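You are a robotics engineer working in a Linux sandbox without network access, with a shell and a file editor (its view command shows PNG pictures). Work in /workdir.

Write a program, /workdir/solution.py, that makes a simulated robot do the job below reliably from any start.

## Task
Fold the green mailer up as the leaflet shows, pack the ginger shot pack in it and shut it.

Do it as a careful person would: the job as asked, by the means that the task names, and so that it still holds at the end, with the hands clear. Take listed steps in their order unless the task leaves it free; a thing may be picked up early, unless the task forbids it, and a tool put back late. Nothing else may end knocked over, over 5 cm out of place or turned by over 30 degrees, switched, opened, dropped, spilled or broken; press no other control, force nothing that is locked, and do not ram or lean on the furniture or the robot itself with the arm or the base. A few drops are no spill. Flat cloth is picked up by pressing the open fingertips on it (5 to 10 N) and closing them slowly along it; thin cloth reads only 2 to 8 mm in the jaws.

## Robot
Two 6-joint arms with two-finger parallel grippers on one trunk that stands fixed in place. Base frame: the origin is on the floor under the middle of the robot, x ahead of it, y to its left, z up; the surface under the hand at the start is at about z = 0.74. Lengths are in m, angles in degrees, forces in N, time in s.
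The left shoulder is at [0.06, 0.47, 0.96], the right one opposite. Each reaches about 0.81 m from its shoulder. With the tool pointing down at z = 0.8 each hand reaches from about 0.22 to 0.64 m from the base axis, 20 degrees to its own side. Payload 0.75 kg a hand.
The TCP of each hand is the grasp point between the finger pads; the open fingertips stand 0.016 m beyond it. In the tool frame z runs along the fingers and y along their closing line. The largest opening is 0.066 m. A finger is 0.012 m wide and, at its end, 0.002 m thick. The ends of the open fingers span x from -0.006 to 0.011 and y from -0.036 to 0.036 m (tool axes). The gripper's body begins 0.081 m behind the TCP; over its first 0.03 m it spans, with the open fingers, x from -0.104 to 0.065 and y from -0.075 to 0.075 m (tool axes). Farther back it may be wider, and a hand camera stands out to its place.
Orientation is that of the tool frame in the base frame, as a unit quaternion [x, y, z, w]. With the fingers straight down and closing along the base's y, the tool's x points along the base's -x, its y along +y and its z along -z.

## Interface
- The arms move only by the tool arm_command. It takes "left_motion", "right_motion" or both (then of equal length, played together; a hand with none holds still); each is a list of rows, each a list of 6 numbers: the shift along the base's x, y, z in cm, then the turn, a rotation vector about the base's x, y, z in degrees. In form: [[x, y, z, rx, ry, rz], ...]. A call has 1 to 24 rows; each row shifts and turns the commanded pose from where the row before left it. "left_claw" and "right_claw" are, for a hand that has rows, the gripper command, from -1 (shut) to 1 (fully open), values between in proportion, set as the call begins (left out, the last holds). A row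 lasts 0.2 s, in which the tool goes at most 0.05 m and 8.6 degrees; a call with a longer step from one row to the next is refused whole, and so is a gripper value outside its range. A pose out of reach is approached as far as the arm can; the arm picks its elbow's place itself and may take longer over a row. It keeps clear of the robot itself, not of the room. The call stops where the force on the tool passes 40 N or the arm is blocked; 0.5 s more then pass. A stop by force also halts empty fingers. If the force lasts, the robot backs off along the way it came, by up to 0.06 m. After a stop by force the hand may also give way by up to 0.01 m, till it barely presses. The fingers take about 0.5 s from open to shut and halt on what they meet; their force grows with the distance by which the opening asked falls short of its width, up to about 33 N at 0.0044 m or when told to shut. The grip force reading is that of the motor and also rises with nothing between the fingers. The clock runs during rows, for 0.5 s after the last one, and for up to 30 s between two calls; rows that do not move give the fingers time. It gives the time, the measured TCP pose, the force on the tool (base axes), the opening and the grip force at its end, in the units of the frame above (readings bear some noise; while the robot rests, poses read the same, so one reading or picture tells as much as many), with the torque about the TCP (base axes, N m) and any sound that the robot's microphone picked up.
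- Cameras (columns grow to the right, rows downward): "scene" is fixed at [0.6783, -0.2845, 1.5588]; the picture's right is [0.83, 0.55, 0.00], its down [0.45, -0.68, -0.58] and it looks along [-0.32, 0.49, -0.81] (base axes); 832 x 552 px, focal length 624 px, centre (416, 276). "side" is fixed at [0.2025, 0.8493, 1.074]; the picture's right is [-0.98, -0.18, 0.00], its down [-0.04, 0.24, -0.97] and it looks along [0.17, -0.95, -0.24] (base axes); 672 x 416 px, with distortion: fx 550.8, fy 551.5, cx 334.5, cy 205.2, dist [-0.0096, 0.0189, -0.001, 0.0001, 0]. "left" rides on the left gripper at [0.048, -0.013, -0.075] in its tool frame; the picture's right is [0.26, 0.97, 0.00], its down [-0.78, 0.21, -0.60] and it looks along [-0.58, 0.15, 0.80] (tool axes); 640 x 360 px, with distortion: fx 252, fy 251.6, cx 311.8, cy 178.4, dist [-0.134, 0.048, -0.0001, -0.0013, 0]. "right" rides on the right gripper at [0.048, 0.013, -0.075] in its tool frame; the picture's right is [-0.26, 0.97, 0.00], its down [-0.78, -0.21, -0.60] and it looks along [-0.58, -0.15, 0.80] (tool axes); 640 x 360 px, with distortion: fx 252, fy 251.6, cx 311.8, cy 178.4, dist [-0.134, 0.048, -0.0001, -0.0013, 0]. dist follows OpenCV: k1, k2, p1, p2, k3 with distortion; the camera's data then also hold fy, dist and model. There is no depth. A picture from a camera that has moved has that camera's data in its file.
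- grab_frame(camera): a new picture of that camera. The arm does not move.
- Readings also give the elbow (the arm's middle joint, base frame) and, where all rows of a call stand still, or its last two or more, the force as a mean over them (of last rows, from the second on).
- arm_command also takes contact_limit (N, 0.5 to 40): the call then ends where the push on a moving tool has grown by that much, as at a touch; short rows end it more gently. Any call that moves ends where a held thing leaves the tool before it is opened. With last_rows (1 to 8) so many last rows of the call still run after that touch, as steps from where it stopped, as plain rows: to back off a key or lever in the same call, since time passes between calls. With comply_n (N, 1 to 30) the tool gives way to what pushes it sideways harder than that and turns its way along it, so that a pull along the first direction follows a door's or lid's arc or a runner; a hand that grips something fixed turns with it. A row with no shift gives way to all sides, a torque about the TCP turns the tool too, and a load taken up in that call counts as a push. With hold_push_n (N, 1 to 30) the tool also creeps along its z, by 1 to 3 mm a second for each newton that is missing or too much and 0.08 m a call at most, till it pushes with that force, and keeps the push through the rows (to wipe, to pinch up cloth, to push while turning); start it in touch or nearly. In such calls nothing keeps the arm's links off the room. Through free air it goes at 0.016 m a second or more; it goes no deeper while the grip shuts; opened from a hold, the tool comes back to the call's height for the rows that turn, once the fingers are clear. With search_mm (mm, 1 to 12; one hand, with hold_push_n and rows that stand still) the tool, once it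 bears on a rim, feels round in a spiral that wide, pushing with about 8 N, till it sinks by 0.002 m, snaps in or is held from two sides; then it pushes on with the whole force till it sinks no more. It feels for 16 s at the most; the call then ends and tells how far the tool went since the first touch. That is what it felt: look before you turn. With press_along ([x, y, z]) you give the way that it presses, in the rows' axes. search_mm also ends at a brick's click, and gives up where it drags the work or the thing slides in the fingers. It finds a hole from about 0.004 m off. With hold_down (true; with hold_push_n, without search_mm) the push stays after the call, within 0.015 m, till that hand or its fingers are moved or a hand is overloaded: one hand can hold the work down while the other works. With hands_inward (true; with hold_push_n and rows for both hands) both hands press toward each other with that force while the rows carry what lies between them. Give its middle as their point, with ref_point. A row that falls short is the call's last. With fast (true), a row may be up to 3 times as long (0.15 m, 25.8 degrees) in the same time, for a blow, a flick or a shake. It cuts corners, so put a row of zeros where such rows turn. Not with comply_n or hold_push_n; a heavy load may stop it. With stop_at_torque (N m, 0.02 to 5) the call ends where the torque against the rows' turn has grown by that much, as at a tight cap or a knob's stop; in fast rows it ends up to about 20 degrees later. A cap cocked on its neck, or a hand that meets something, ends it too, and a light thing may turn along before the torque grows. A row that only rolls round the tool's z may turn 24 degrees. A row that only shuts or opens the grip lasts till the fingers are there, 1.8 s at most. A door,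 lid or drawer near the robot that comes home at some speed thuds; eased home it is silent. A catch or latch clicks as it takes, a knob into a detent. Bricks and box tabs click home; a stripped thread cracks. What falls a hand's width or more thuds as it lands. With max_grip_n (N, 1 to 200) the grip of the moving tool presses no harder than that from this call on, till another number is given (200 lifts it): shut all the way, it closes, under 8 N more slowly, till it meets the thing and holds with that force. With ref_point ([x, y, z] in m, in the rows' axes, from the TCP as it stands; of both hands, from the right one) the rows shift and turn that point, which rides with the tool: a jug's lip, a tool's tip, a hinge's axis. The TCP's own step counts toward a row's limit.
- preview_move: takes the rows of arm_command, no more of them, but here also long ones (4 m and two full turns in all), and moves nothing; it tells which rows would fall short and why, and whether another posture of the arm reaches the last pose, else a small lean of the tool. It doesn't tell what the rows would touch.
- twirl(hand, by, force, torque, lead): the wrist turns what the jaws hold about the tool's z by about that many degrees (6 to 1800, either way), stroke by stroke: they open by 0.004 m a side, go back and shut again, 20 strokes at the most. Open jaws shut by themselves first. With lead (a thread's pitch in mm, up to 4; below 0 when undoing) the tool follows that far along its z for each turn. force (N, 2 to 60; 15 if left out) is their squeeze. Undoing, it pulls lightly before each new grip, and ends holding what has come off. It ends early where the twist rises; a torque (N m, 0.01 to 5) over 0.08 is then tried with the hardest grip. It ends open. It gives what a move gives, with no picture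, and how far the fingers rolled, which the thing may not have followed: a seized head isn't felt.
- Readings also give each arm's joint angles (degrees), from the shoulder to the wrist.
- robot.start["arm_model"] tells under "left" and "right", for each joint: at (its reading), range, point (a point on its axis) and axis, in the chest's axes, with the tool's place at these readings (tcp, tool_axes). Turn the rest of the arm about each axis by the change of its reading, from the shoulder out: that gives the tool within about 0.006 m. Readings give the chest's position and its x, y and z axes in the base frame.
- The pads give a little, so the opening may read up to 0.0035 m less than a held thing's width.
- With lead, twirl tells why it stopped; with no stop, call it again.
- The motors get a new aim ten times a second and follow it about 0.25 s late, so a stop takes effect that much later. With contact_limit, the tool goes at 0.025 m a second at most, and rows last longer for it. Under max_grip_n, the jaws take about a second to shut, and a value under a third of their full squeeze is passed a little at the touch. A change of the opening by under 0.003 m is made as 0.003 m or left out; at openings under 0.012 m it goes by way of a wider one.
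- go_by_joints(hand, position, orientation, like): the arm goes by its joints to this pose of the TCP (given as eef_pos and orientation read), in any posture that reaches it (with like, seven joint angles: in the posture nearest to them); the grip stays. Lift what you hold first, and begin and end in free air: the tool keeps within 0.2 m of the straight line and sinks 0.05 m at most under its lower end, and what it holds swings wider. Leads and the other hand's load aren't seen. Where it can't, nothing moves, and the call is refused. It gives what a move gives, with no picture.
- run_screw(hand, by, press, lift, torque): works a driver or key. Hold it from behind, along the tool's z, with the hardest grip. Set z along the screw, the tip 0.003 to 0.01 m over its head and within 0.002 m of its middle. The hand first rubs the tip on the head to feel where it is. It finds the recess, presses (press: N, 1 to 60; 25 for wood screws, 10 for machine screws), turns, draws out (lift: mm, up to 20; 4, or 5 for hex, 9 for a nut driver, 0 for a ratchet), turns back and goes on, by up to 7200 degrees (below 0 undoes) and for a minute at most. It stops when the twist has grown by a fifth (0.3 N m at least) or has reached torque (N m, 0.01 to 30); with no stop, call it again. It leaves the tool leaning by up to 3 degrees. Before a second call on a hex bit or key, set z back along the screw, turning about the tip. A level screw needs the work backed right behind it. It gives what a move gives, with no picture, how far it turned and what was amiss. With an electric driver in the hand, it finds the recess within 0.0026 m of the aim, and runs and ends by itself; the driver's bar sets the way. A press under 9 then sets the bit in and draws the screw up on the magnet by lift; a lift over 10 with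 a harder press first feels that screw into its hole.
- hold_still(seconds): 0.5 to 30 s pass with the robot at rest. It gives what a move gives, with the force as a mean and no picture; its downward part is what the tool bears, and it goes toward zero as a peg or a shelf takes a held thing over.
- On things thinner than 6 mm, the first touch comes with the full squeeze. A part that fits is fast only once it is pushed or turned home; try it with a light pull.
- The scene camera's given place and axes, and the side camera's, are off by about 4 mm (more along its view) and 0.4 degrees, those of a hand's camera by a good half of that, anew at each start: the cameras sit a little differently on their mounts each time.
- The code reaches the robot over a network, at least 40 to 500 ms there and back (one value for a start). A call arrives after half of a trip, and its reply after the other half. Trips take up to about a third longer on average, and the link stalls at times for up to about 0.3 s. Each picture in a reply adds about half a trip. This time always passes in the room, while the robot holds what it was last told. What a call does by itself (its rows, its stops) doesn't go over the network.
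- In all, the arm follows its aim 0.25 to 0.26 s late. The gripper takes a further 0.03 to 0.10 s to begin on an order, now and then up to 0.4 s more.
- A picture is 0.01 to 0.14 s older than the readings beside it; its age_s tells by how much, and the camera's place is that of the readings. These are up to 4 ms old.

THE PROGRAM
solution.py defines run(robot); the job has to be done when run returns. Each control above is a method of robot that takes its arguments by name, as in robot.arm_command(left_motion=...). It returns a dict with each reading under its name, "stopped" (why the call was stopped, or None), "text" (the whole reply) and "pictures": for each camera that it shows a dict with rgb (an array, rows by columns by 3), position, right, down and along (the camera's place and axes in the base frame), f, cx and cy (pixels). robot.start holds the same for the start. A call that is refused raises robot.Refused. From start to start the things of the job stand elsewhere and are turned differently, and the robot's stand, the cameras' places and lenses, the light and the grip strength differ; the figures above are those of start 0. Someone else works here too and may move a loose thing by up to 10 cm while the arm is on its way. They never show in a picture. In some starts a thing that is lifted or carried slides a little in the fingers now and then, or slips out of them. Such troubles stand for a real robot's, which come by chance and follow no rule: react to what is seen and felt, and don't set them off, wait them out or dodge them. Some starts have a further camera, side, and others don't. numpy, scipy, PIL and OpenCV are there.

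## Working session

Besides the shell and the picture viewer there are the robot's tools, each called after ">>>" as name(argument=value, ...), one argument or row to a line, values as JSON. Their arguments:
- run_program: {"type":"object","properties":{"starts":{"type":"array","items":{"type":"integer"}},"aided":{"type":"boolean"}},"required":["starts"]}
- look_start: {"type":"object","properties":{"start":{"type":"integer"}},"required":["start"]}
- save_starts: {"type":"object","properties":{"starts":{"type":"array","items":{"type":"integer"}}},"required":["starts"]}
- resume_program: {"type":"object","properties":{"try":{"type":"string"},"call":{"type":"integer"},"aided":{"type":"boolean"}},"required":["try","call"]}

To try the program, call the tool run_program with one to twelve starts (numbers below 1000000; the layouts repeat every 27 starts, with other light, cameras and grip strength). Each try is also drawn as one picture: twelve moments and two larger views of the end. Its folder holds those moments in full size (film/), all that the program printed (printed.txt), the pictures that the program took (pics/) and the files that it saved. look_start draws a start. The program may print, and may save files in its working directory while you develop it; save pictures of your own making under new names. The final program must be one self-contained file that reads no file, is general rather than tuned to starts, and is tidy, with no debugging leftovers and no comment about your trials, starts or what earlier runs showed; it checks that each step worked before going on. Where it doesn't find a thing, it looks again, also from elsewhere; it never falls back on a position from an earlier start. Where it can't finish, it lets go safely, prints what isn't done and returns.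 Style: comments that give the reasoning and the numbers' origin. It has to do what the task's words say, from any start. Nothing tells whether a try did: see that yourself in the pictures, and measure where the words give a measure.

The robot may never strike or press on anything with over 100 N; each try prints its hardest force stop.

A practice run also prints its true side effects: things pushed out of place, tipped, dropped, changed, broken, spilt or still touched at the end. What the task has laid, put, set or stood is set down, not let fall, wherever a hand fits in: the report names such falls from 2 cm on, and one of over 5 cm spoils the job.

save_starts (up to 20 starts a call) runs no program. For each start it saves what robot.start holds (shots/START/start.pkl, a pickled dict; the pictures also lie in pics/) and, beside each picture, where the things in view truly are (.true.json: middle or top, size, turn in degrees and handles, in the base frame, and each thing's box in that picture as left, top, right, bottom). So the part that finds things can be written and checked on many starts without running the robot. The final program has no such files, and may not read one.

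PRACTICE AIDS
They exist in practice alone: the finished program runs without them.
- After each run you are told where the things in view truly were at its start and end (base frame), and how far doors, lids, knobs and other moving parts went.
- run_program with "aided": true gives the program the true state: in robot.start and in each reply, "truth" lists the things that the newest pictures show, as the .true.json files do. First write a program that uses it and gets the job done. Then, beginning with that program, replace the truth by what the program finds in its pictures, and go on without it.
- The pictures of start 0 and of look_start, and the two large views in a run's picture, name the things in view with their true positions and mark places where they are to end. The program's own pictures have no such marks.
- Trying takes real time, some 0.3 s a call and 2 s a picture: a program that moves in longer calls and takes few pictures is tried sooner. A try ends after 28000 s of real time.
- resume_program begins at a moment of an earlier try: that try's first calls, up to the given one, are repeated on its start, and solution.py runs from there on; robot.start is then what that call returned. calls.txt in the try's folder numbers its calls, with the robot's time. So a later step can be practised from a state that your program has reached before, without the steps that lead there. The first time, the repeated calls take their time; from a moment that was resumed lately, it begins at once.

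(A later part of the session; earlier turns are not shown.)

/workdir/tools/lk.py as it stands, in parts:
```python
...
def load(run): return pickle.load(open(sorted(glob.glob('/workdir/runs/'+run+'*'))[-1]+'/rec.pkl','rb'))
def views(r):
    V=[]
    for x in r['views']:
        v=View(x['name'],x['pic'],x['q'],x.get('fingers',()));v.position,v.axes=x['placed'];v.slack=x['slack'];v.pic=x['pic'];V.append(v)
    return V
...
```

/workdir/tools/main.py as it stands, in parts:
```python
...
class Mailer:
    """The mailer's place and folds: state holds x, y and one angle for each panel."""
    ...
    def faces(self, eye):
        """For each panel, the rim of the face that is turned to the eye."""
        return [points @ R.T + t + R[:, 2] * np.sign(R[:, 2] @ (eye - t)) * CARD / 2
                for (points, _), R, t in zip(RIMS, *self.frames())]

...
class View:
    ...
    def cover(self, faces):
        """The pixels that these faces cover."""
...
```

```bash
cd /workdir && sed -n 276,530p src/p6_folds.py; cat tools/dev.py tools/sol.sh tools/exp.sh tools/build.sh
```

```text
        edge = Edge(self, hand, (0, 138), 90, (-6, 187.7), 270, 1.5)
        self.swing({hand: self.post(hand, self.at(hand, NO_FORCE, tool(0, 10, 180)).R)})
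        point, pad = edge.catch(tool(0, 10, 180), 6)

        def at(angle, push, up=edge.force, gap=0):
            p, turn = edge.turned(angle, point + edge.outward * gap)
            return self.at(hand, p, tool(0, min(10 + angle * 0.7, 32), 180), pad, turn @ (edge.inward * push + UP * up))

        self.move(hand, at(0, 8, -2), at(8, 7, 1), at(20, 4.5), at(32, 3.5), at(44, 3), at(56, 3), at(68, 2), step=8)
        self.expect(hand + " outer", 3, 5)
        self.expect(hand + " top", 20, 10)
        self.expect(hand + " inner", 3, 4)
        self.wait(2)
        self.move(hand, at(50, 0, 0, 2), at(25, 0, 0, 12))
        self.move(hand, self.now(hand, (0, 10, 50)))

    def outer_pad(self, hand, opening, y, z, lean, force=(0, 0)):
        """The pad of the finger that is outside the side wall, at y and z."""
        R = tool(*lean)
        return self.at(hand, (0, y, z), R, vec(3, np.sign(R[1, 1]) * opening / 2, 16), vec(0, *force))

    def raise_side(self, hand):
        """Wedge a finger under the curled flap and take the outer wall up against the ears."""
        def at(y, z, lean_y, force=(0, 0), lean_x=0):
            return self.outer_pad(hand, FULL, y, z, (lean_x, lean_y, 180), force)

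        def on(angle, push=3):
            lean_x, lean_y = lookup(angle, [(0, 0, 46), (40, 0, 44), (70, -6, 34), (100, -10, 26)])
            c, s = np.cos(rad(angle)), np.sin(rad(angle))
            return at(88.2 + 37 * c + 1.5 * s, 1.4 + 37 * s - 1.5 * c, lean_y, (-push * s, push * c), lean_x)

        # The hand only lies down as it goes in, which keeps its body off what stands farther out.
        self.enter(hand, at(205, 60, 32), at(203, 25, 32), opening=FULL)
        self.move(hand, at(198, 9, 32), step=8)
        self.move(hand, at(192, 3, 33), step=4)
        self.move(hand, at(175, 3, 38), at(158, 3, 46, (-1, 0)), at(150, 3, 46, (-1, 0)), at(128, 5, 46, (-3, 2)), step=8)
        self.move(hand, *map(on, range(18, 91, 8)), step=8)
        self.expect(hand + " outer", 51, 14)
        self.wait(6)
        self.move(hand, on(75, 0), on(60, 0), on(45, 0))
        self.move(hand, at(137, 35, 44), at(158, 62, 44), at(215, 75, 40))

    def straddle(self, hand, opening, y, z, lean_y=0, force=(0, 0)):
        """The jaws over the double wall; they lean to the front to keep the camera off the lid."""
        return self.outer_pad(hand, opening, y, z, (-9, lean_y, 0), force)

    def roll_side(self, hand):
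        """Roll the flap over the ears with the inner finger, and go down with the jaws round the double wall.

        The finger pushes close to the flap's two creases. So the first of them, which is to drive
        the tabs down into their slots, gets the larger moment and is bent farthest.
        """
        def back_of_finger(y, z, lean_y=27, x_heading=0, force=(0, 0)):
            return self.at(hand, (0, y, z), tool(-9, lean_y, x_heading), vec(3, 13, 16), vec(0, *force))

        if self.mailer[hand + " top"] + self.mailer[hand + " inner"] < 75:
            self.enter(hand, back_of_finger(190, 90, 18, 10), back_of_finger(190, 60, 18, 10), opening=24)
            self.move(hand, back_of_finger(165, 50, 20, 8), back_of_finger(128, 64, 25, 4))
            self.move(hand, back_of_finger(100, 69, force=(-2, 0)), back_of_finger(83, 68, force=(-4, 0)), step=8)
            self.move(hand, back_of_finger(76, 64, force=(-4, -2)), back_of_finger(71, 56, force=(-3, -5)), step=4)
        else:
            # A flap that was rolled before hangs too low for that: the outer finger raises the wall first.
            self.enter(hand, self.straddle(hand, FULL, 140, 90, 24), opening=FULL)
            self.move(hand, self.straddle(hand, FULL, 132, 32, 27))
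            self.move(hand, self.straddle(hand, FULL, 108, 38, 27, (-2, 0)),
                      self.straddle(hand, FULL, 92, 43, 27, (-4, 0)), step=6)
            self.move(hand, self.straddle(hand, 24, 92, 43, 27, (-4, 0)), opening=24, still=3)
        self.expect(hand + " top", 45, 12)
        self.expect(hand + " inner", 40, 20)
        for opening, z, lean_y, down, rows in ((24, 36, 27, 7, 2), (24, 28, 20, 7, 2), (24, 21, 12, 5, 10), (27, 9, 0, 1, 1)):
            self.move(hand, self.straddle(hand, opening, 92, z, lean_y, (-1, -down)), step=4, opening=opening, still=rows)

    def latch_side(self, hand):
        """Squeeze the wall's foot to its thickness of 10 mm, where the tabs stand over their slots."""
        for _ in range(3):
            self.move(hand, self.straddle(hand, 16, 90, 9), opening=10, still=4, touching=True)
            if self.arms[hand].opening < 12.5:
                break
            # The tabs jam on the base; rolling the hand outwards lifts them.
            self.move(hand, self.straddle(hand, 15, 90, 11, 5, (5, 4)), turn=2, still=3)
        self.move(hand, self.straddle(hand, 10, 90, 12), still=2, touching=True)
        self.move(hand, self.straddle(hand, 10, 90, 5, force=(0, -3)), step=2, still=3)
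        self.move(hand, self.straddle(hand, 14, 92, 6), opening=14, still=2, touching=True)
        self.move(hand, self.straddle(hand, 30, 100, 12), opening=30, still=2, step=30)
        self.move(hand, self.straddle(hand, 30, 100, 75, 5))
        for name, angle, spread in (("outer", 72, 12), ("top", 60, 10), ("inner", 85, 15)):
            self.expect(f"{hand} {name}", angle, spread)

    def press_side(self, hand, x):
        """Press on the double wall's inner edge: the tabs click at 5 N and are home at about 22 N."""
        def at(z, push=0):
            return self.at(hand, (x, 84, z), tool(-9, 0, 0), force=-UP * push)

        self.move(hand, at(75), opening=0, still=2)
        self.move(hand, at(56), step=8)
        self.move(hand, at(52, 22), step=4, still=4)
        bore = abs(self.where(hand)[2] - 52) < 6
        self.move(hand, at(75))
        for name, angle in (("outer", 89.5), ("top", 88), ("inner", 91), ("front ear", 89.5), ("back ear", 89.5)):
            self.expect(f"{hand} {name}", angle, 1.5)
        self.expect("back", 88, 2)
        return bore

    def fold_side(self, hand):
        def bent(*names):
            return sum(self.mailer[f"{hand} {name}"] for name in names)

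        def again():
            self.leave(hand)
            self.look()

        holder, clicks = OTHER[hand], self.clicks
        self.pinch_front(holder, 44, tool(0, 20, 270))
        self.lean(holder, (0, 0, -15))
        self.look()
        if self.mailer["back"] < 83:
            self.square_back(hand)
        for _ in range(3):
            if bent("outer", "top", "inner") < 12:
                self.curl_side(hand)
                again()
        if bent("outer") < 35:
            self.raise_side(hand)
            again()
        for _ in range(3):
            if 35 <= bent("outer") < 80:
                self.roll_side(hand)
                self.latch_side(hand)
                again()
        if bent("outer") < 80:
            raise Trouble(f"the {hand} side wall does not stay up")
        self.enter(hand, self.straddle(hand, 0, 100, 90), opening=0)
        # First in the middle, then over each tab if the two have not been heard.
        for x in (0, -25, 15):
            if self.press_side(hand, x):
                self.locked.add(hand)
            if hand in self.locked and self.clicks >= clicks + 2:
                break
        self.release_front(holder)

    def put_pack_in(self):
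        """The pack goes in tilted towards the front, since the lid stands where the gripper's body would be."""
        self.find_pack()
        grasp = self.take_pack()

        def at(x, y, z, tilt=15, push=0):
            R = self.mailer.axes @ expm(rad([0, -tilt, 0])) @ yaw(-90) @ grasp
            return Pose(self.mailer.centre + self.mailer.axes @ vec(x, y, z) - R @ TIP, R, -UP * push)

        held = dict(carrying=True, touching=True)
        self.move(RIGHT, self.now(RIGHT, UP * 22), step=8, **held)
        self.move(RIGHT, self.now(RIGHT, UP * 50), at(-10, -185, 95), at(-10, 0, 95), step=20, **held)
        self.move(RIGHT, at(-9, 0, 52), at(-4, 0, 44), step=8, **held)
        self.move(RIGHT, at(0, 0, 31, push=3), step=4, **held)
        self.grip(RIGHT, 61, max_grip_n=200)
        self.move(RIGHT, at(-6, 0, 48), at(-16, 0, 90), at(-16, -150, 100))

    def hold_tuck(self, hand):
        """Hold the mailer by the upright tuck flap: that steadies the lid while a wing is folded."""
        R = tool(0, 22, 90)

        def at(y, z, push=0):
            return self.at(hand, (55, y, z), R, force=-UP * push)

        self.hover(hand, lambda: self.at(hand, (55, 170, 170), tool(0, 35, 90)), 33)
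        self.move(hand, at(102, 175), step=25, turn=8)
        self.move(hand, at(32, 172), at(-8, 142))
        self.move(hand, at(-8, 142), opening=0, still=3, touching=True)
        if not 0.5 < self.arms[hand].opening < 8:
            raise Trouble("the tuck flap is not between the fingers")
        self.move(hand, at(-8, 142, 15))
        self.look()

    def release_tuck(self, hand):
        R = tool(0, 22, 90)
        self.lean(hand, NO_FORCE)
        self.move(hand, self.at(hand, (55, 0, 150), R), opening=33, still=2)
        self.move(hand, self.at(hand, (55, 40, 172), R), self.at(hand, (55, 115, 180), R), step=25)

    def squeeze_wing(self, hand):
        """Push the wing round with the finger behind it, then squeeze it flat onto the lid."""
        R, crease = tool(0, 85, 90), vec(55.5, 77.2, 118)

        def at(opening, x, y, force=(0, 0)):
            return self.at(hand, crease + (x, y, 0), R, vec(3, np.sign(-R[0, 1]) * opening / 2, 16), vec(*force, 0))

        self.enter(hand, at(36, 18, 65), opening=36)
        self.move(hand, at(36, 18, 25))
        self.move(hand, at(36, -10, 27, (-2, 0)), at(36, -26, 24, (-2, -1)), at(36, -33, 12, (-1, -2)),
                  at(36, -30, 0, (0, -2)), at(36, -28, -6, (0, -2)), step=6)
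        self.expect(hand + " wing", 100, 25)
        self.move(hand, at(27, -23, -10, (0, -2)), at(27, -22, -27, (0, -1)), opening=27, step=6)
        self.move(hand, at(0, -1.5, -27), opening=0, still=3, touching=True)
        if not 4 < self.arms[hand].opening < 10:
            raise Trouble(f"the {hand} wing is not flat on the lid between the fingers")

    def release_wing(self, hand, opening):
        self.grip(hand, opening, still=2)
        self.move(hand, self.now(hand, (0, 75, 5)))

    def fold_left_wing(self):
        self.hold_tuck(RIGHT)
        self.squeeze_wing(LEFT)
        self.wait(5)
        self.release_wing(LEFT, 50)
        self.release_tuck(RIGHT)

    def shut_lid(self):
        """Fold the right wing and the tuck flap, and take the lid down with the flap still bent.

        The lid has no catch: the flap has to spring against the front wall to hold it. So the flap
        is bent no farther than it needs to get in.
        """
        self.hold_tuck(LEFT)
        self.squeeze_wing(RIGHT)
        self.lean(RIGHT, (0, 0, -6))
        self.release_tuck(LEFT)
        upright = tool(0, 22, 90)
        behind = np.sign(-upright[0, 1])

        def on_tuck(x, z, lean_x, force=(0, 0), y=-30):
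            return self.at(LEFT, (55.5 + x, y, 151 + z), tool(lean_x, 22, 90), vec(3, behind * 17, 16),
                           vec(force[0], 0, force[1]))

        self.move(LEFT, on_tuck(22, 32, -12, y=115), on_tuck(22, 27, -12), step=20, opening=34)
        self.move(LEFT, on_tuck(-10, 29, -12, (-3, 0)), on_tuck(-28, 26, -12, (-4, -2)), on_tuck(-35, 14, -8, (-2, -3)),
                  on_tuck(-31, 0, -3, (0, -5)), on_tuck(-27, -9, 0, (0, -5)), step=6)
        self.expect("tuck", 113, 8)
        self.release_wing(RIGHT, 40)
        self.look()
        # The right fingertips stand behind the back wall, in line with the push of closing. They come
        # from aslant, so that the gripper's body stays beside the mailer.
        R = tool(34, 44, 52)
        self.move(RIGHT, self.at(RIGHT, (100, 150, 90), R), self.at(RIGHT, (85, 65, 30), R), step=25, turn=8, opening=0)
        self.move(RIGHT, self.at(RIGHT, (55, 45, 22), R, leading(R, heading(180), tip_corners())), step=8, touching=True)

        def on_lid(angle, lean, finger, opening, up, out, force=(0, 0)):
            turn = expm(rad([0, -angle, 0]))
            return self.at(LEFT, vec(WALL_X, 0, 49.5) + turn @ vec(out, -30, up), expm(rad([0, -lean, 0])) @ upright,
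                           vec(3, finger * behind * opening / 2, 16), -turn @ vec(force[0], 0, force[1]))

        self.move(LEFT, *(on_lid(angle, lean, 1, 34, 92, -26, (0.5, 5)) for angle, lean in (
            (10, 3), (25, 8), (40, 13), (55, 20), (62, 25), (68, 30), (74, 35))), step=6)
        self.expect("lid", 88, 10)
        self.expect("tuck", 90, 8)
        self.move(LEFT, on_lid(76, 12, -1, 34, 76, 1.5, (2, 0)))
        for angle, push in ((82, 3), (88, 5), (91, 12)):
            self.move(LEFT, on_lid(angle, 5, -1, 45, 85, 1.5, (push, 0)), step=4, still=3, opening=45)
        self.wait(5)
        self.move(LEFT, on_lid(88, 5, -1, 45, 85, 11), on_lid(88, 5, -1, 45, 85, 70))
        self.move(RIGHT, self.at(RIGHT, (85, 65, 30), R), self.at(RIGHT, (85, 150, 90), R))


"""development harness round main.py: logs, truth, dry runs, saved states"""
import sys,pickle,time,inspect,copy,traceback,os
sys.path.insert(0,'/workdir/tools')
import main as M
from main import *
np.set_printoptions(precision=1,suppress=True,linewidth=200)
TN={'front':'front wall','back':'back wall','lid':'lid','tuck':'tuck flap'}
for w in SIDE: TN.update({w+' back ear':w+' back ear',w+' front ear':w+' front ear',w+' outer':w+' outer wall',w+' top':w+' wall top',w+' inner':w+' inner wall',w+' wing':w+' lid wing'})
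SH=lambda k:k.replace('left ','L').replace('right ','R').replace('back ear','be').replace('front ear','fe')
g=lambda v:','.join(f'{x:.0f}' for x in v);f1=lambda v:','.join(f'{x:.1f}' for x in v)
def true_state(things,old):
    """best fit of the model to the truth's pivots and centres"""
    T={t['name']:t for t in things or []};m=Mailer(old.state)
    for k,v in TN.items():
        if 'green mailer '+v in T: m[k]=T['green mailer '+v]['now']
    t=T.get('green mailer')
    if t is None: return m,T
    m.state[:3]=t['centre'][0]*1000,t['centre'][1]*1000,wrap(t['yaw']+90)
    a=[(0,0)];b=[m.state[:2].copy()];R,tt=m.at((0,0,0)).frames()
    for k,v in TN.items():
        x=T.get('green mailer '+v)
        if x and 'pivot' in x:
            P=PANELS[k];pv=vec(*P.pivot,1.45)
            if 'ear' in k or 'wing' in k: continue
            i=INDEX[k];a.append((R[i]@pv+tt[i])[:2]);b.append(np.array(x['pivot'][:2])*1000)
    a=np.array(a,float);b=np.array(b)
    if len(a)>3 and t.get('tilt',0)<2:
        a0=a-a.mean(0);b0=b-b.mean(0);th=deg(np.arctan2((a0[:,0]*b0[:,1]-a0[:,1]*b0[:,0]).sum(),(a0*b0).sum()));m.state[:3]=*(b.mean(0)-yaw(th)[:2,:2]@a.mean(0)),th
    return m,T
class Dev(M.Job):
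    truth=None;snap=();n=0;verbose=1;stage='';off=np.zeros(3)
    def __init__(s,robot):
        super().__init__(robot);s.open(robot);s.true=Mailer()
    def open(s,robot):
        s.__dict__.setdefault('locked',set())
        s.robot=robot;s.log=open('log.txt','w');s.rec=[];s.seen={};s.t0=time.time();s.T={};s.clock=0
    def __getstate__(s): return {k:v for k,v in s.__dict__.items() if k not in('robot','log','rec','views')}
    def p(s,*a): print(*a,file=s.log,flush=True)
    def tag(s):
        st=[(x.function,x.lineno) for x in inspect.stack(0) if x.filename.endswith('main.py') and x.function not in('move','move_together','play','swing','grip','lean','<lambda>','to','look','call','sweep','hover')]
        return f'{st[0][0]}:{st[0][1]}' if st else ''
    def call(s,name,**k):
        r=super().call(name,**k);s.n+=1;s.clock=r.get('clock',s.clock)
        if name!='grab_frame': s.last=r
        if r.get('truth'):
            s.true,T=true_state(r['truth'],s.true);s.T.update(T)
        if name=='grab_frame': s.pic=r['pictures'][k['camera']]
        if r.get('heard'): s.p('  HEARD',s.n,r['heard'])
        if r.get('stopped'): s.p('  STOP',s.n,s.tag(),r['stopped'])
        for key,v in r.items():
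            if any(w in key for w in('reach','clear','short')): s.p('  NOTE',s.n,key,v)
        return r
    def play(s,paths,*a,**k):
        super().play(paths,*a,**k)
        for c in s.snap: cv2.imwrite(f'snap_{s.n:03d}_{c}.png',s.robot.grab_frame(camera=c)['pictures'][c]['rgb'][...,::-1])
        if s.verbose<1: return
        an={k:s.true[k] for k in TN};ch={k:v for k,v in an.items() if abs(v-s.seen.get(k,0))>2};s.seen.update(ch);out=[];big=False
        for h in paths:
            a=s.arms[h];e=(a.true(a.q)[0]-a.true(a.goal)[0])@s.mailer.axes*[1,SIDE[h],1];big|=norm(e)>5
            out.append(f'{h[0]}({g(s.where(h))}) e({g(e)}) w{a.opening:.0f}/{s.last[h+"_grasp_force"]:.0f}')
        d=s.diff();big|=norm(d-s.seen.get('d',0))>2;s.seen['d']=d
        s.p(' ' if ch or big else '.',s.n,s.tag(),*out,'|',g(d),*[f'{SH(k)}={v:.0f}' for k,v in ch.items()])
    def diff(s): d=s.true.pose-s.mailer.pose+s.off;return np.r_[(vec(*d[:2],0)@s.mailer.axes)[:2],wrap(d[2])]
    def picture(s,name):
        v=super().picture(name);v.pic=s.pic;v.placed=(v.position,v.axes);v.fingers=s.arms[name].fingers() if name in SIDE else ();return v
    def look(s,*a,**k):
        before=(Mailer(s.mailer.state),s.spread.copy());t0=time.time()
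        try: super().look(*a,**k)
        finally:
            s.rec.append(dict(n=s.n,tag=s.tag(),stage=s.stage,before=before[0].state,spread=before[1],k=k,after=s.mailer.state.copy(),true=s.true.state.copy(),off=s.off,pack=s.T.get('ginger shot pack'),
                views=[dict(name=v.name,pic=v.pic,q=v.q,placed=v.placed,slack=v.slack,fingers=v.fingers) for v in s.views]))
            for v in s.views: del v.pic
            bad=[f'{SH(k)}={s.mailer[k]:.0f}/{s.true[k]:.0f}' for k in TN if (abs(s.mailer[k]-s.true[k])>2.5 and s.T) or before[1][INDEX[k]-1]>5]
            s.p('L',s.n,s.tag(),g(s.mailer.pose),'err',f1(s.diff()) if s.T else '',f'doubt {doubt(s.views,s.mailer):.3f}',*bad)
            pickle.dump(s,open(f'state_c{s.n}.pkl','wb'))
    def calibrate(s,leans):
        super().calibrate(leans);c=s.calibration
        s.off=c.blanks[-1]-s.true.pose if s.T else s.off
        s.p('CAL',len(c.samples),f'misfit {np.sqrt((c.misfits(c.values())**2).mean()):.2f} off',f1(s.off),*[f'\n   {h} {f1(deg(a.calibration[:6]))} m {f1(a.calibration[6:9])} b {f1(a.calibration[12:15])}' for h,a in s.arms.items()])
        for x in c.samples:
            for k in('card','wood','yellow','pack','edges','normals','pic'): x.view.__dict__.pop(k,None) if x.view not in s.views else 0
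    def packerr(s):
        t=s.T.get('ginger shot pack');return f1(np.r_[s.pack[:2]-np.array(t['centre'][:2])*1000-s.off[:2],wrap(s.pack[2]-t['yaw'],180)]) if t else ''
    def find_pack(s): super().find_pack();s.p('PACK',g(s.pack),'err',s.packerr())
    def take_pack(s): R=super().take_pack();s.p('TOOK',g(s.pack),'err',s.packerr(),f'w {s.arms[RIGHT].opening:.1f} lean {deg(np.arccos(-R[2,2])):.0f}');return R
    def parking_place(s,*a): r=super().parking_place(*a);s.p('PARK',r);return r
    def back_off(s): s.p('TROUBLE',s.n,repr(sys.exc_info()[1]));super().back_off()
    def mark(s,name):
        s.p(f'== {name} call {s.n} clock {s.clock:.0f} real {time.time()-s.t0:.0f}');pickle.dump(s,open(f'state_{name}.pkl','wb'))
    def finish(s): pickle.dump(s.rec,open('rec.pkl','wb'));s.p(f'== end call {s.n} clock {s.clock:.0f} real {time.time()-s.t0:.0f}')
def run_dev(robot,first=-1,last=99,state=None,extra=None):
    if state:
        j=pickle.load(open(state,'rb'));j.open(robot);j.views=[]
    else: j=Dev(robot)
    try:
        if state: j.look(shift=8)
        if first<0: j.get_ready()
        for i,st in enumerate(j.stages()):
            if first<=i<=last: j.stage=st[0];j.mark(i);j.attempt(*st)
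        j.mark('end')
        if extra: extra(j)
    except Exception: j.p(traceback.format_exc()[-700:])
    finally: j.finish()

def run_exp(robot,state,fn,fix=None):
    """resume from a pickled state, then run fn(job)"""
    j=pickle.load(open(state,'rb'));j.open(robot);j.views=[]
    for k,v in vars(Dev).items(): pass
    if fix:
        r=[r for r in pickle.load(open(os.path.dirname(state)+'/rec.pkl','rb')) if r['n']==fix][0];j.mailer=Mailer(r['after']);j.n=fix
        for a in j.arms.values(): a.read(robot.start);a.restart()
    try: fn(j)
    except Exception: j.p(traceback.format_exc()[-700:])
    finally: j.finish()
#!/bin/bash
# sol.sh first last [run]  : dev solution; with run, resumes from that run's state_<first>.pkl
/workdir/tools/build.sh
st="None"; [ -n "$3" ] && d=$(ls -d /workdir/runs/$3* | tail -1) && st="'$d/state_$1.pkl'" && echo $d $(grep "^== $1 " $d/log.txt)
cat > /workdir/solution.py <<F
import sys; sys.path.insert(0,'/workdir/tools')
from dev import *
def run(robot): run_dev(robot,$1,$2,$st)
F
#!/bin/bash
# exp.sh run state [fix] <<< "body using j"
/workdir/tools/build.sh
d=$(ls -d /workdir/runs/$1* | tail -1)
{ echo "import sys; sys.path.insert(0,'/workdir/tools')"; echo "from dev import *"; echo "def body(j):"; sed 's/^/    /'; echo "def run(robot): run_exp(robot,'$d/state_$2.pkl',body,${3:-None})"; } > /workdir/solution.py
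#!/bin/bash
cat /workdir/src/p[0-9]*.py > /workdir/tools/main.py
```

```bash
cd /workdir && ls runs/059*/ | head -50; grep -v '^\.' runs/059*/log.txt | cut -c1-170 | tail -60
```

```text
calls.txt
film
film.png
log.txt
pics
printed.txt
rec.pkl
solution.py
state_5.pkl
state_6.pkl
state_7.pkl
state_8.pkl
state_9.pkl
state_c304.pkl
state_c309.pkl
state_c315.pkl
state_c336.pkl
state_c350.pkl
state_c372.pkl
state_c386.pkl
state_c391.pkl
state_c402.pkl
state_c407.pkl
state_c413.pkl
state_c428.pkl
state_c442.pkl
state_c464.pkl
state_c478.pkl
state_c495.pkl
state_c500.pkl
state_c507.pkl
state_c524.pkl
state_c529.pkl
state_c536.pkl
state_c553.pkl
state_c569.pkl
state_end.pkl
  436 raise_side:1420 l(-1,91,50) e(-1,0,1) w66/0 | 1,-3,-1 Lbe=86 Lfe=86 Louter=50
L 442 again:1490 355,1,-1 err -0.1,0.4,0.0 doubt 0.007 Lbe=89/86 Lfe=88/86 Louter=51/50 Ltop=5/1
  443 enter:831 l(-14,205,133) e(-1,-0,-2) w24/0 | -0,0,0
  445 roll_side:1438 l(-0,140,60) e(0,-0,2) w24/0 | -0,0,-0 Louter=67
  446 roll_side:1439 l(-1,93,63) e(-2,-2,1) w24/0 | -0,0,0 Lbe=90 Lfe=90 Louter=91 Ltop=17 Linner=10
  447 roll_side:1440 l(-1,82,52) e(-2,-1,2) w24/0 | -0,0,0 Ltop=62
  448 roll_side:1451 l(-1,80,43) e(-1,-1,2) w25/1 | -0,0,0 Ltop=91
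  449 roll_side:1451 l(-2,79,36) e(-1,-2,4) w25/1 | -0,0,0 Ltop=100 Linner=24
  450 roll_side:1451 l(-3,79,24) e(-2,-2,0) w24/1 | -0,0,-0 Louter=88 Linner=51
  451 roll_side:1451 l(-2,77,12) e(-2,-2,3) w27/0 | -0,0,-0 Ltop=92 Linner=65
  STOP 452 latch_side:1456 stopped in row 5 (left hand): the held thing left the tool; the commanded pose is now the measured one
  HEARD 453 click, click
  453 latch_side:1456 r(-52,42,16) e(2,2,-0) w2/29 | 2,-1,-1 Ltop=80 Linner=99
  455 latch_side:1461 l(-3,86,9) e(-3,1,-3) w10/0 | -0,1,1
  456 latch_side:1462 l(-2,86,3) e(-2,1,-2) w10/0 | -0,1,1 Ltop=83
  458 latch_side:1464 l(-3,89,8) e(-3,4,-4) w30/0 | -0,1,1 Linner=96
L 464 again:1490 355,1,-0 err -0.2,1.8,0.0 doubt 0.004 Lfe=88/89 Louter=88/89 Ltop=60/83 Linner=85/96
  469 press_side:1476 l(-3,84,51) e(-3,0,-1) w0/23 | -0,2,-0 Ltop=90 Linner=89
L 478 attempt:1671 354,4,0 err 0.4,0.6,-0.0 doubt 0.015 Ltop=88/91 Linner=91/88 Router=92/89
== 7 call 478 clock 1018 real 517
PACK 538,-208,-84 err 0.3,2.3,-1.0
PACK 538,-208,-84 err 0.3,2.3,-1.0
  479 enter:831 r(-11,204,135) e(0,-1,0) w66/0 | 0,1,-0
TOOK 537,-208,-83 err -0.4,2.2,-0.3 w 53.4 lean 0
  488 put_pack_in:1534 r(3,-2,34) e(3,-2,4) w53/9 | 2,2,0
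L 495 attempt:1671 354,6,0 err 0.4,-0.3,-0.1 doubt 0.072 Ltop=88/91 Linner=91/88
PACK 360,-0,-90 err -0.7,-4.2,-1.0
== 8 call 495 clock 1054 real 553
  496 enter:831 r(-10,204,136) e(0,-1,1) w33/0 | 0,-0,-0
L 500 hold_tuck:1545 354,7,0 err 0.4,-1.4,-0.1 doubt 0.080 Ltop=88/91 Linner=91/88
L 507 hold_tuck:1552 355,7,0 err 0.2,-1.0,-0.3 doubt 0.041 Ltop=88/91 Linner=91/88
  508 enter:831 l(-11,205,136) e(-2,-0,1) w36/0 | 0,-1,-0 back=90
  511 squeeze_wing:1569 l(43,69,118) e(-2,-2,-0) w36/1 | 0,-1,-0 Lwing=107
  512 squeeze_wing:1572 l(47,50,117) e(-0,-0,-1) w27/0 | 0,-1,-0 Lwing=147
  513 squeeze_wing:1573 l(50,48,117) e(-4,-2,-1) w6/29 | -0,-1,-0 Lwing=172
  515 release_wing:1578 l(54,50,116) e(1,-0,-1) w50/0 | -0,-2,-0 Lwing=140
  516 release_wing:1579 l(55,125,123) e(1,0,-0) w50/0 | -0,-2,-0 Lwing=102
L 524 attempt:1671 355,7,0 err -0.1,-1.6,-0.2 doubt 0.071 Louter=92/89 Ltop=88/91 Linner=91/88 Lwing=100/102
== 9 call 524 clock 1110 real 639
L 529 hold_tuck:1545 355,5,0 err 0.1,0.2,0.0 doubt 0.052 Ltop=88/91 Linner=91/88 Lwing=99/102
L 536 hold_tuck:1552 357,7,-0 err 0.3,-2.2,-0.2 doubt 0.065 Ltop=88/91 Linner=91/88
  537 enter:831 r(-9,204,138) e(0,-1,3) w36/0 | 0,-2,-0
  540 squeeze_wing:1569 r(44,70,120) e(-1,-1,2) w36/0 | 0,-2,-0 Rwing=115
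  541 squeeze_wing:1572 r(47,49,117) e(0,-1,-1) w27/1 | 0,-2,-0 Rwing=152
  542 squeeze_wing:1573 r(50,48,117) e(-4,-2,-1) w6/29 | 0,-2,-0 Rwing=172
  548 shut_lid:1606 l(47,-30,144) e(2,1,2) w33/0 | 4,-2,-2 tuck=111
  549 release_wing:1578 r(54,50,115) e(0,-0,-3) w40/0 | 4,-2,-2 Rwing=148
  550 release_wing:1579 r(56,124,124) e(2,-1,1) w40/0 | 5,-2,-2 Rwing=103
L 553 shut_lid:1610 360,7,-2 err 1.0,-1.7,0.1 doubt 0.004 tuck=112/112 Ltop=88/91 Linner=91/88 Rwing=59/103
  554 shut_lid:1614 r(85,65,27) e(0,0,-3) w0/22 | 1,-2,0
  555 shut_lid:1615 r(60,46,21) e(1,0,2) w0/22 | 1,-2,0 tuck=114
  557 shut_lid:1622 l(-26,-33,65) e(3,-3,5) w34/3 | 4,-3,0 lid=69
  558 shut_lid:1626 l(-33,-31,69) e(4,-1,3) w34/1 | 2,-2,-3 lid=72 tuck=102
  559 shut_lid:1628 l(-50,-32,63) e(4,-2,2) w46/1 | -9,-4,-7 lid=77 tuck=100
  560 shut_lid:1628 l(-52,-32,54) e(3,-2,2) w46/1 | -9,-4,-7 lid=85 tuck=94
  561 shut_lid:1628 l(-53,-30,47) e(2,0,-1) w46/1 | -10,-3,-7 lid=91 tuck=88
  563 shut_lid:1630 l(-50,-33,122) e(3,-3,2) w46/0 | -11,-2,-8
L 569 attempt:1671 350,8,-9 err -0.5,-1.6,-0.2 doubt 0.062 front=92/89 lid=89/91 tuck=91/88 Louter=94/89 Ltop=88/91 Linner=91/88 Rwing=59/103
== end call 569 clock 1203 real 782
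== end call 569 clock 1203 real 782
```

View /workdir/runs/059_start26/film.png

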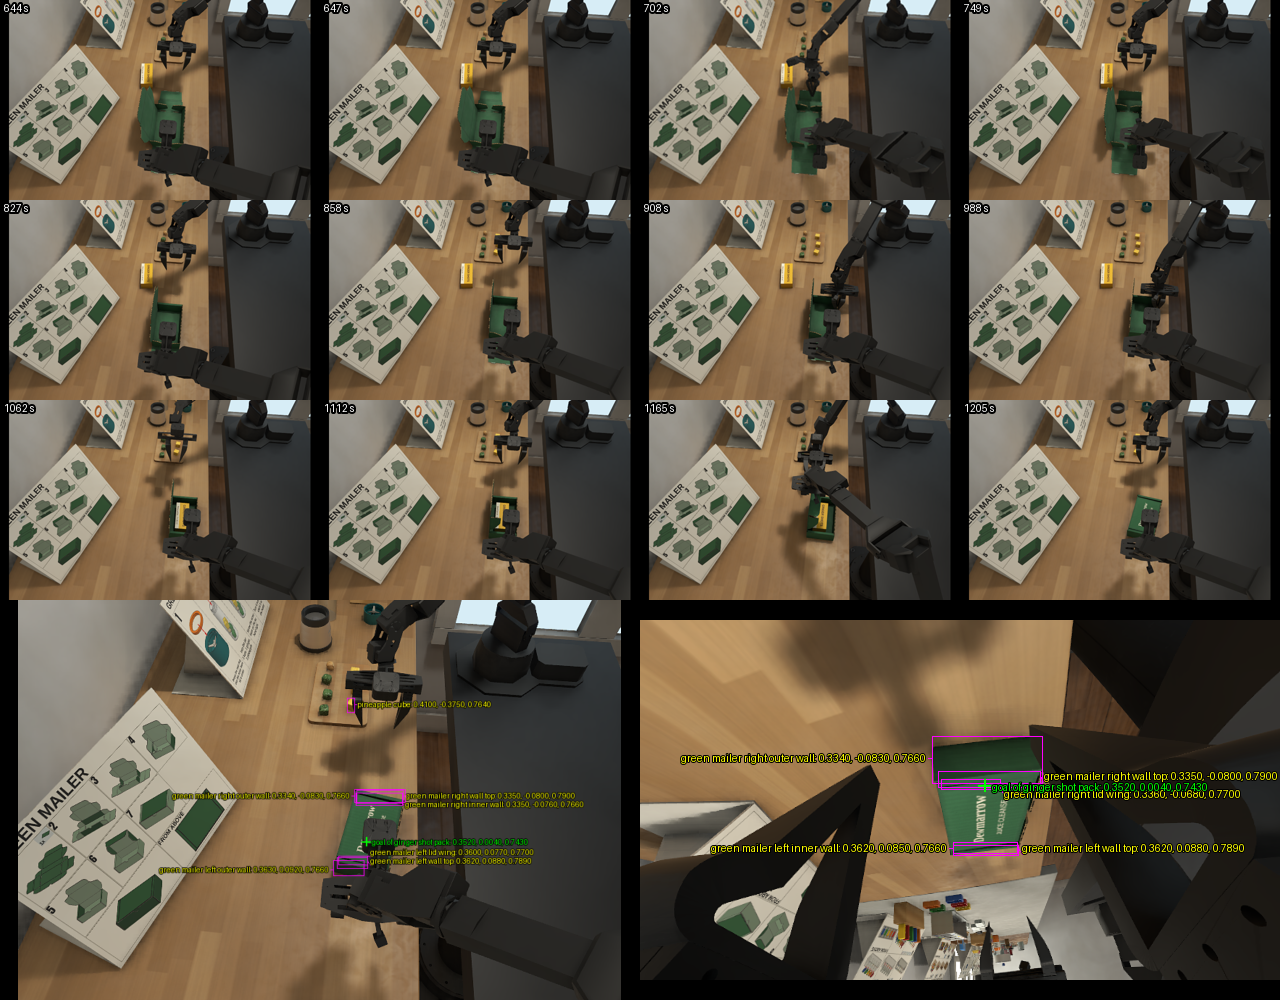

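```bash
cd /workdir && ls view | head -50; ls runs/059*/film; cat tools/lk.py; cat tools/dry.py | head -60
```

```text
a.png
b.png
c.png
00_644s.png
01_647s.png
02_702s.png
03_749s.png
04_827s.png
05_858s.png
06_908s.png
07_988s.png
08_1062s.png
09_1112s.png
10_1165s.png
11_1205s.png
"""lk.py run call [call..] : the look's pictures with the fitted (cyan) model; wrong pixels red"""
import sys,glob,pickle;sys.path.insert(0,'/workdir/tools')
from dev import *
import vis
def load(run): return pickle.load(open(sorted(glob.glob('/workdir/runs/'+run+'*'))[-1]+'/rec.pkl','rb'))
def views(r):
    V=[]
    for x in r['views']:
        v=View(x['name'],x['pic'],x['q'],x.get('fingers',()));v.position,v.axes=x['placed'];v.slack=x['slack'];v.pic=x['pic'];V.append(v)
    return V
def tile(v,m,edges=False):
    im=vis.overlay(vis.undist(v,v.pic),v,m,edges=edges);im[(v.cover(m.faces(v.position))>0)&(v.card<0)]=(0,0,255)
    return vis.crop(im,v,m.centre+UP*50,460,400,1.0) if v.name=='scene' else cv2.resize(im[30:-30,30:-30],(648,400),interpolation=cv2.INTER_AREA)
if __name__=='__main__':
    rec=load(sys.argv[1]);rows=[]
    for n in map(int,sys.argv[2:]):
        r=[r for r in rec if r['n']==n][0];V=views(r);m=Mailer(r['after']);fit(V,m,np.full(19,1e-3),reaches=(2,1,.5))
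        print(n,[(v.name,g(v.votes(m))) for v in V]);rows.append(vis.label(np.hstack([tile(v,m) for v in V]),n))
    vis.sheet(rows,1)
"""dry run: plans every move, prints tight clearances"""
import sys,os;sys.path.insert(0,'/workdir/tools');os.chdir('/tmp')
from dev import *
import common
def boxpts(lo,hi,n=12):
    G=np.meshgrid(*[np.linspace(a,b,max(2,int((b-a)/n)+1)) for a,b in zip(lo,hi)]);return np.stack(G,-1).reshape(-1,3)
BODY=np.vstack([boxpts([-40,-77,-100],[30,77,-68]),boxpts([30,-25,-92],[63,25,-72]),boxpts([-115,-25,-140],[-40,25,-95]),boxpts([-35,-35,-230],[35,35,-100],20),boxpts([-31,-30,-68],[31,30,-50])])
def fingers(w): return np.array([[x,sg*(w/2+y),16-d] for d in(35,45,55,65) for sg in(1,-1) for x in np.linspace(-1.5-.44*d,7.5+.34*d,5) for y in(0,min(2.5+.44*d,24)/2,min(2.5+.44*d,24))])
class Fake:
    def __init__(s,st): s.start=common.start(st)
class Dry(Dev):
    show=False
    def p(s,*a): print(*a)
    def call(s,*a,**k): return {}
    def look(s,*a,**k):
        for h in SIDE:
            if s.mailer[h+' outer']==72: s.mailer[h+' outer']=89;s.mailer[h+' top']=80;s.mailer[h+' inner']=100
    def find_pack(s): pass
    def play(s,paths,opening=None,**k):
        t=s.tag();N=len(next(iter(paths.values())));s.n+=N+4
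        for h in paths:
            if opening is not None: s.arms[h].opening=opening or (54 if 'take_pack' in t else 6 if 'wing' in t else 3)
        o=dict(table=999,hands=999,reach=0,wrist=999,minx=999,card=999);pts=np.vstack([f.mean(0)+(f[::2]-f.mean(0))*k for f in s.mailer.faces(UP*2000) for k in(1,.8,.6,.4,.2)]);tree=cKDTree(pts)
        for i in [*range(0,N,2),N-1]:
            P={}
            for h,a in s.arms.items():
                q=paths[h][i][0] if h in paths else a.goal;p,R=a.true(q);P[h]=np.vstack([BODY,fingers(a.opening)])@R.T+p
                if h in paths:
                    o['card']=min(o['card'],tree.query(P[h][:len(BODY)])[0].min());o['reach']=max(o['reach'],a.stretch(q));o['table']=min(o['table'],P[h][:len(BODY),2].min()-740);o['wrist']=min(o['wrist'],abs(deg(q[4])))
                    low=P[h][P[h][:,2]<840];o['minx']=min(o['minx'],low[:,0].min() if len(low) else 999)
            o['hands']=min(o['hands'],cKDTree(P[LEFT]).query(P[RIGHT])[0].min())
        bad={k:v for k,v in o.items() if s.show or (v>570 if k=='reach' else v<dict(table=15,hands=22,wrist=15,minx=190,card=10 if "shut_lid" in t or "square" in t else -8)[k])}
        if bad: print('  ',t,*[h[0] for h in paths],*[f'{k} {v:.0f}' for k,v in bad.items()])
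        for h in paths: a=s.arms[h];a.goal,a.force=paths[h][-1];a.q=a.goal
def make(st):
    j=Dry(Fake(st));T=common.truth(st);c,th=common.flat_pose(T);j.mailer=Mailer().at((*c*1000,deg(th)));t=T['ginger shot pack'];j.pack=vec(*np.array(t['centre'][:2])*1000,t['yaw'])
    M.find_pack=lambda *a:j.pack;j.picture=lambda n:None;return j
if __name__=='__main__':
    j=make(26);j.for_walls=vec(float(sys.argv[1]) if len(sys.argv)>1 else 350,80,35);j.mailer=j.mailer.at(j.for_walls);j.swing({h:j.post(h) for h in SIDE});j.pack=vec(545,-120,90)
    for what,place,step,done in j.stages():
        print('==',what,j.n)
        try: j.bring(place);step();j.leave(LEFT,RIGHT)
        except Trouble: print(traceback.format_exc()[-900:]);break
```

View /workdir/start0/pics/000_scene.png

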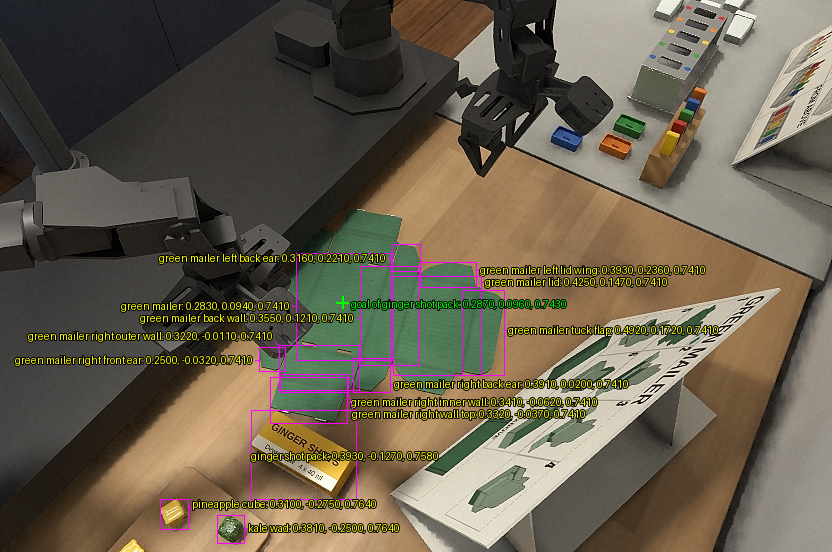

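```bash
cd /workdir && cat > /tmp/t8.py <<'E'
import sys;sys.path.insert(0,'/workdir/tools')
from lk import *
for run in('053','059'):
  for r in load(run):
    V=views(r);m=Mailer(r['after']);fit(V,m,np.full(19,1e-3),reaches=(2,1,.5))
    c=w=h=0
    for v in V:
        cov=v.cover(m.faces(v.position))>0
        c+=(cov&(v.card>0)).sum();w+=(cov&v.wood).sum();h+=(cov&(v.card<0)&~v.wood).sum()
    print(r['n'],r['tag'],c,w,h,f'{w/(c+w):.3f}',end=' | ')
E
python3 /tmp/t8.py
```

```text
34 calibrate:909 92563 1096 1 0.012 | 38 drag_blank:1051 198318 560 15 0.003 | 47 drag_blank:1063 94643 528 5 0.006 | 86 calibrate:909 94321 528 3 0.006 | 94 hold_down:1184 167919 752 7 0.004 | 101 fold_front:1209 228811 550 10 0.002 | 112 raise_edge:1200 247481 547 11 0.002 | 128 attempt:1599 86485 621 4 0.007 | 135 hold_down:1184 131872 1868 15 0.014 | 141 start_back:1229 159111 1905 6 0.012 | 152 raise_edge:1200 169744 290 4 0.002 | 163 raise_edge:1200 173448 265 1 0.002 | 176 attempt:1599 80022 935 25 0.012 | 181 hold_down:1184 82996 6467 3 0.072 | 187 fold_back:1246 74460 7370 17 0.090 | 204 attempt:1599 65356 488 125 0.007 | 209 pinch_front:1269 89366 3689 22 0.040 | 221 bring:1585 75689 89 70 0.001 | 226 hold_down:1184 143287 303 69 0.002 | 232 fold_ears:1325 159631 6294 76 0.038 | 261 attempt:1599 79370 78 77 0.001 | 266 hold_down:1184 142124 415 224 0.003 | 272 fold_ears:1325 173593 1758 70 0.010 | 301 attempt:1599 77346 88 57 0.001 | 306 pinch_front:1269 105850 1595 14 0.015 | 312 fold_side:1431 126292 724 17 0.006 | 333 fold_side:1438 119793 718 18 0.006 | 347 fold_side:1442 112898 840 23 0.007 | 372 attempt:1599 58403 110 121 0.002 | 378 pinch_front:1269 87261 2958 62 0.033 | 384 fold_side:1431 113000 863 80 0.008 | 410 attempt:1599 62236 144 171 0.002 | 415 pinch_front:1269 88935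 2154 89 0.024 | 421 fold_side:1431 112743 894 90 0.008 | 453 attempt:1599 59957 112 133 0.002 | 304  72523 73 60 0.001 | 309 pinch_front:1297 99785 185 14 0.002 | 315 fold_side:1495 117479 578 22 0.005 | 336 again:1490 111214 571 14 0.005 | 350 again:1490 104169 634 13 0.006 | 372 again:1490 102255 613 17 0.006 | 386 attempt:1671 49500 109 32 0.002 | 391 pinch_front:1297 81195 225 17 0.003 | 402 bring:1657 49205 203 39 0.004 | 407 pinch_front:1297 80639 223 25 0.003 | 413 fold_side:1495 107965 251 29 0.002 | 428 again:1490 105943 228 10 0.002 | 442 again:1490 94438 762 0 0.008 | 464 again:1490 97126 381 0 0.004 | 478 attempt:1671 36152 558 12 0.015 | 495 attempt:1671 29514 516 1774 0.017 | 500 hold_tuck:1545 26749 431 1891 0.016 | 507 hold_tuck:1552 40903 613 1132 0.015 | 524 attempt:1671 29134 706 1530 0.024 | 529 hold_tuck:1545 28408 508 1061 0.018 | 536 hold_tuck:1552 50286 481 2835 0.009 | 553 shut_lid:1610 42657 131 35 0.003 | 569 attempt:1671 23109 494 1058 0.021 | 
```

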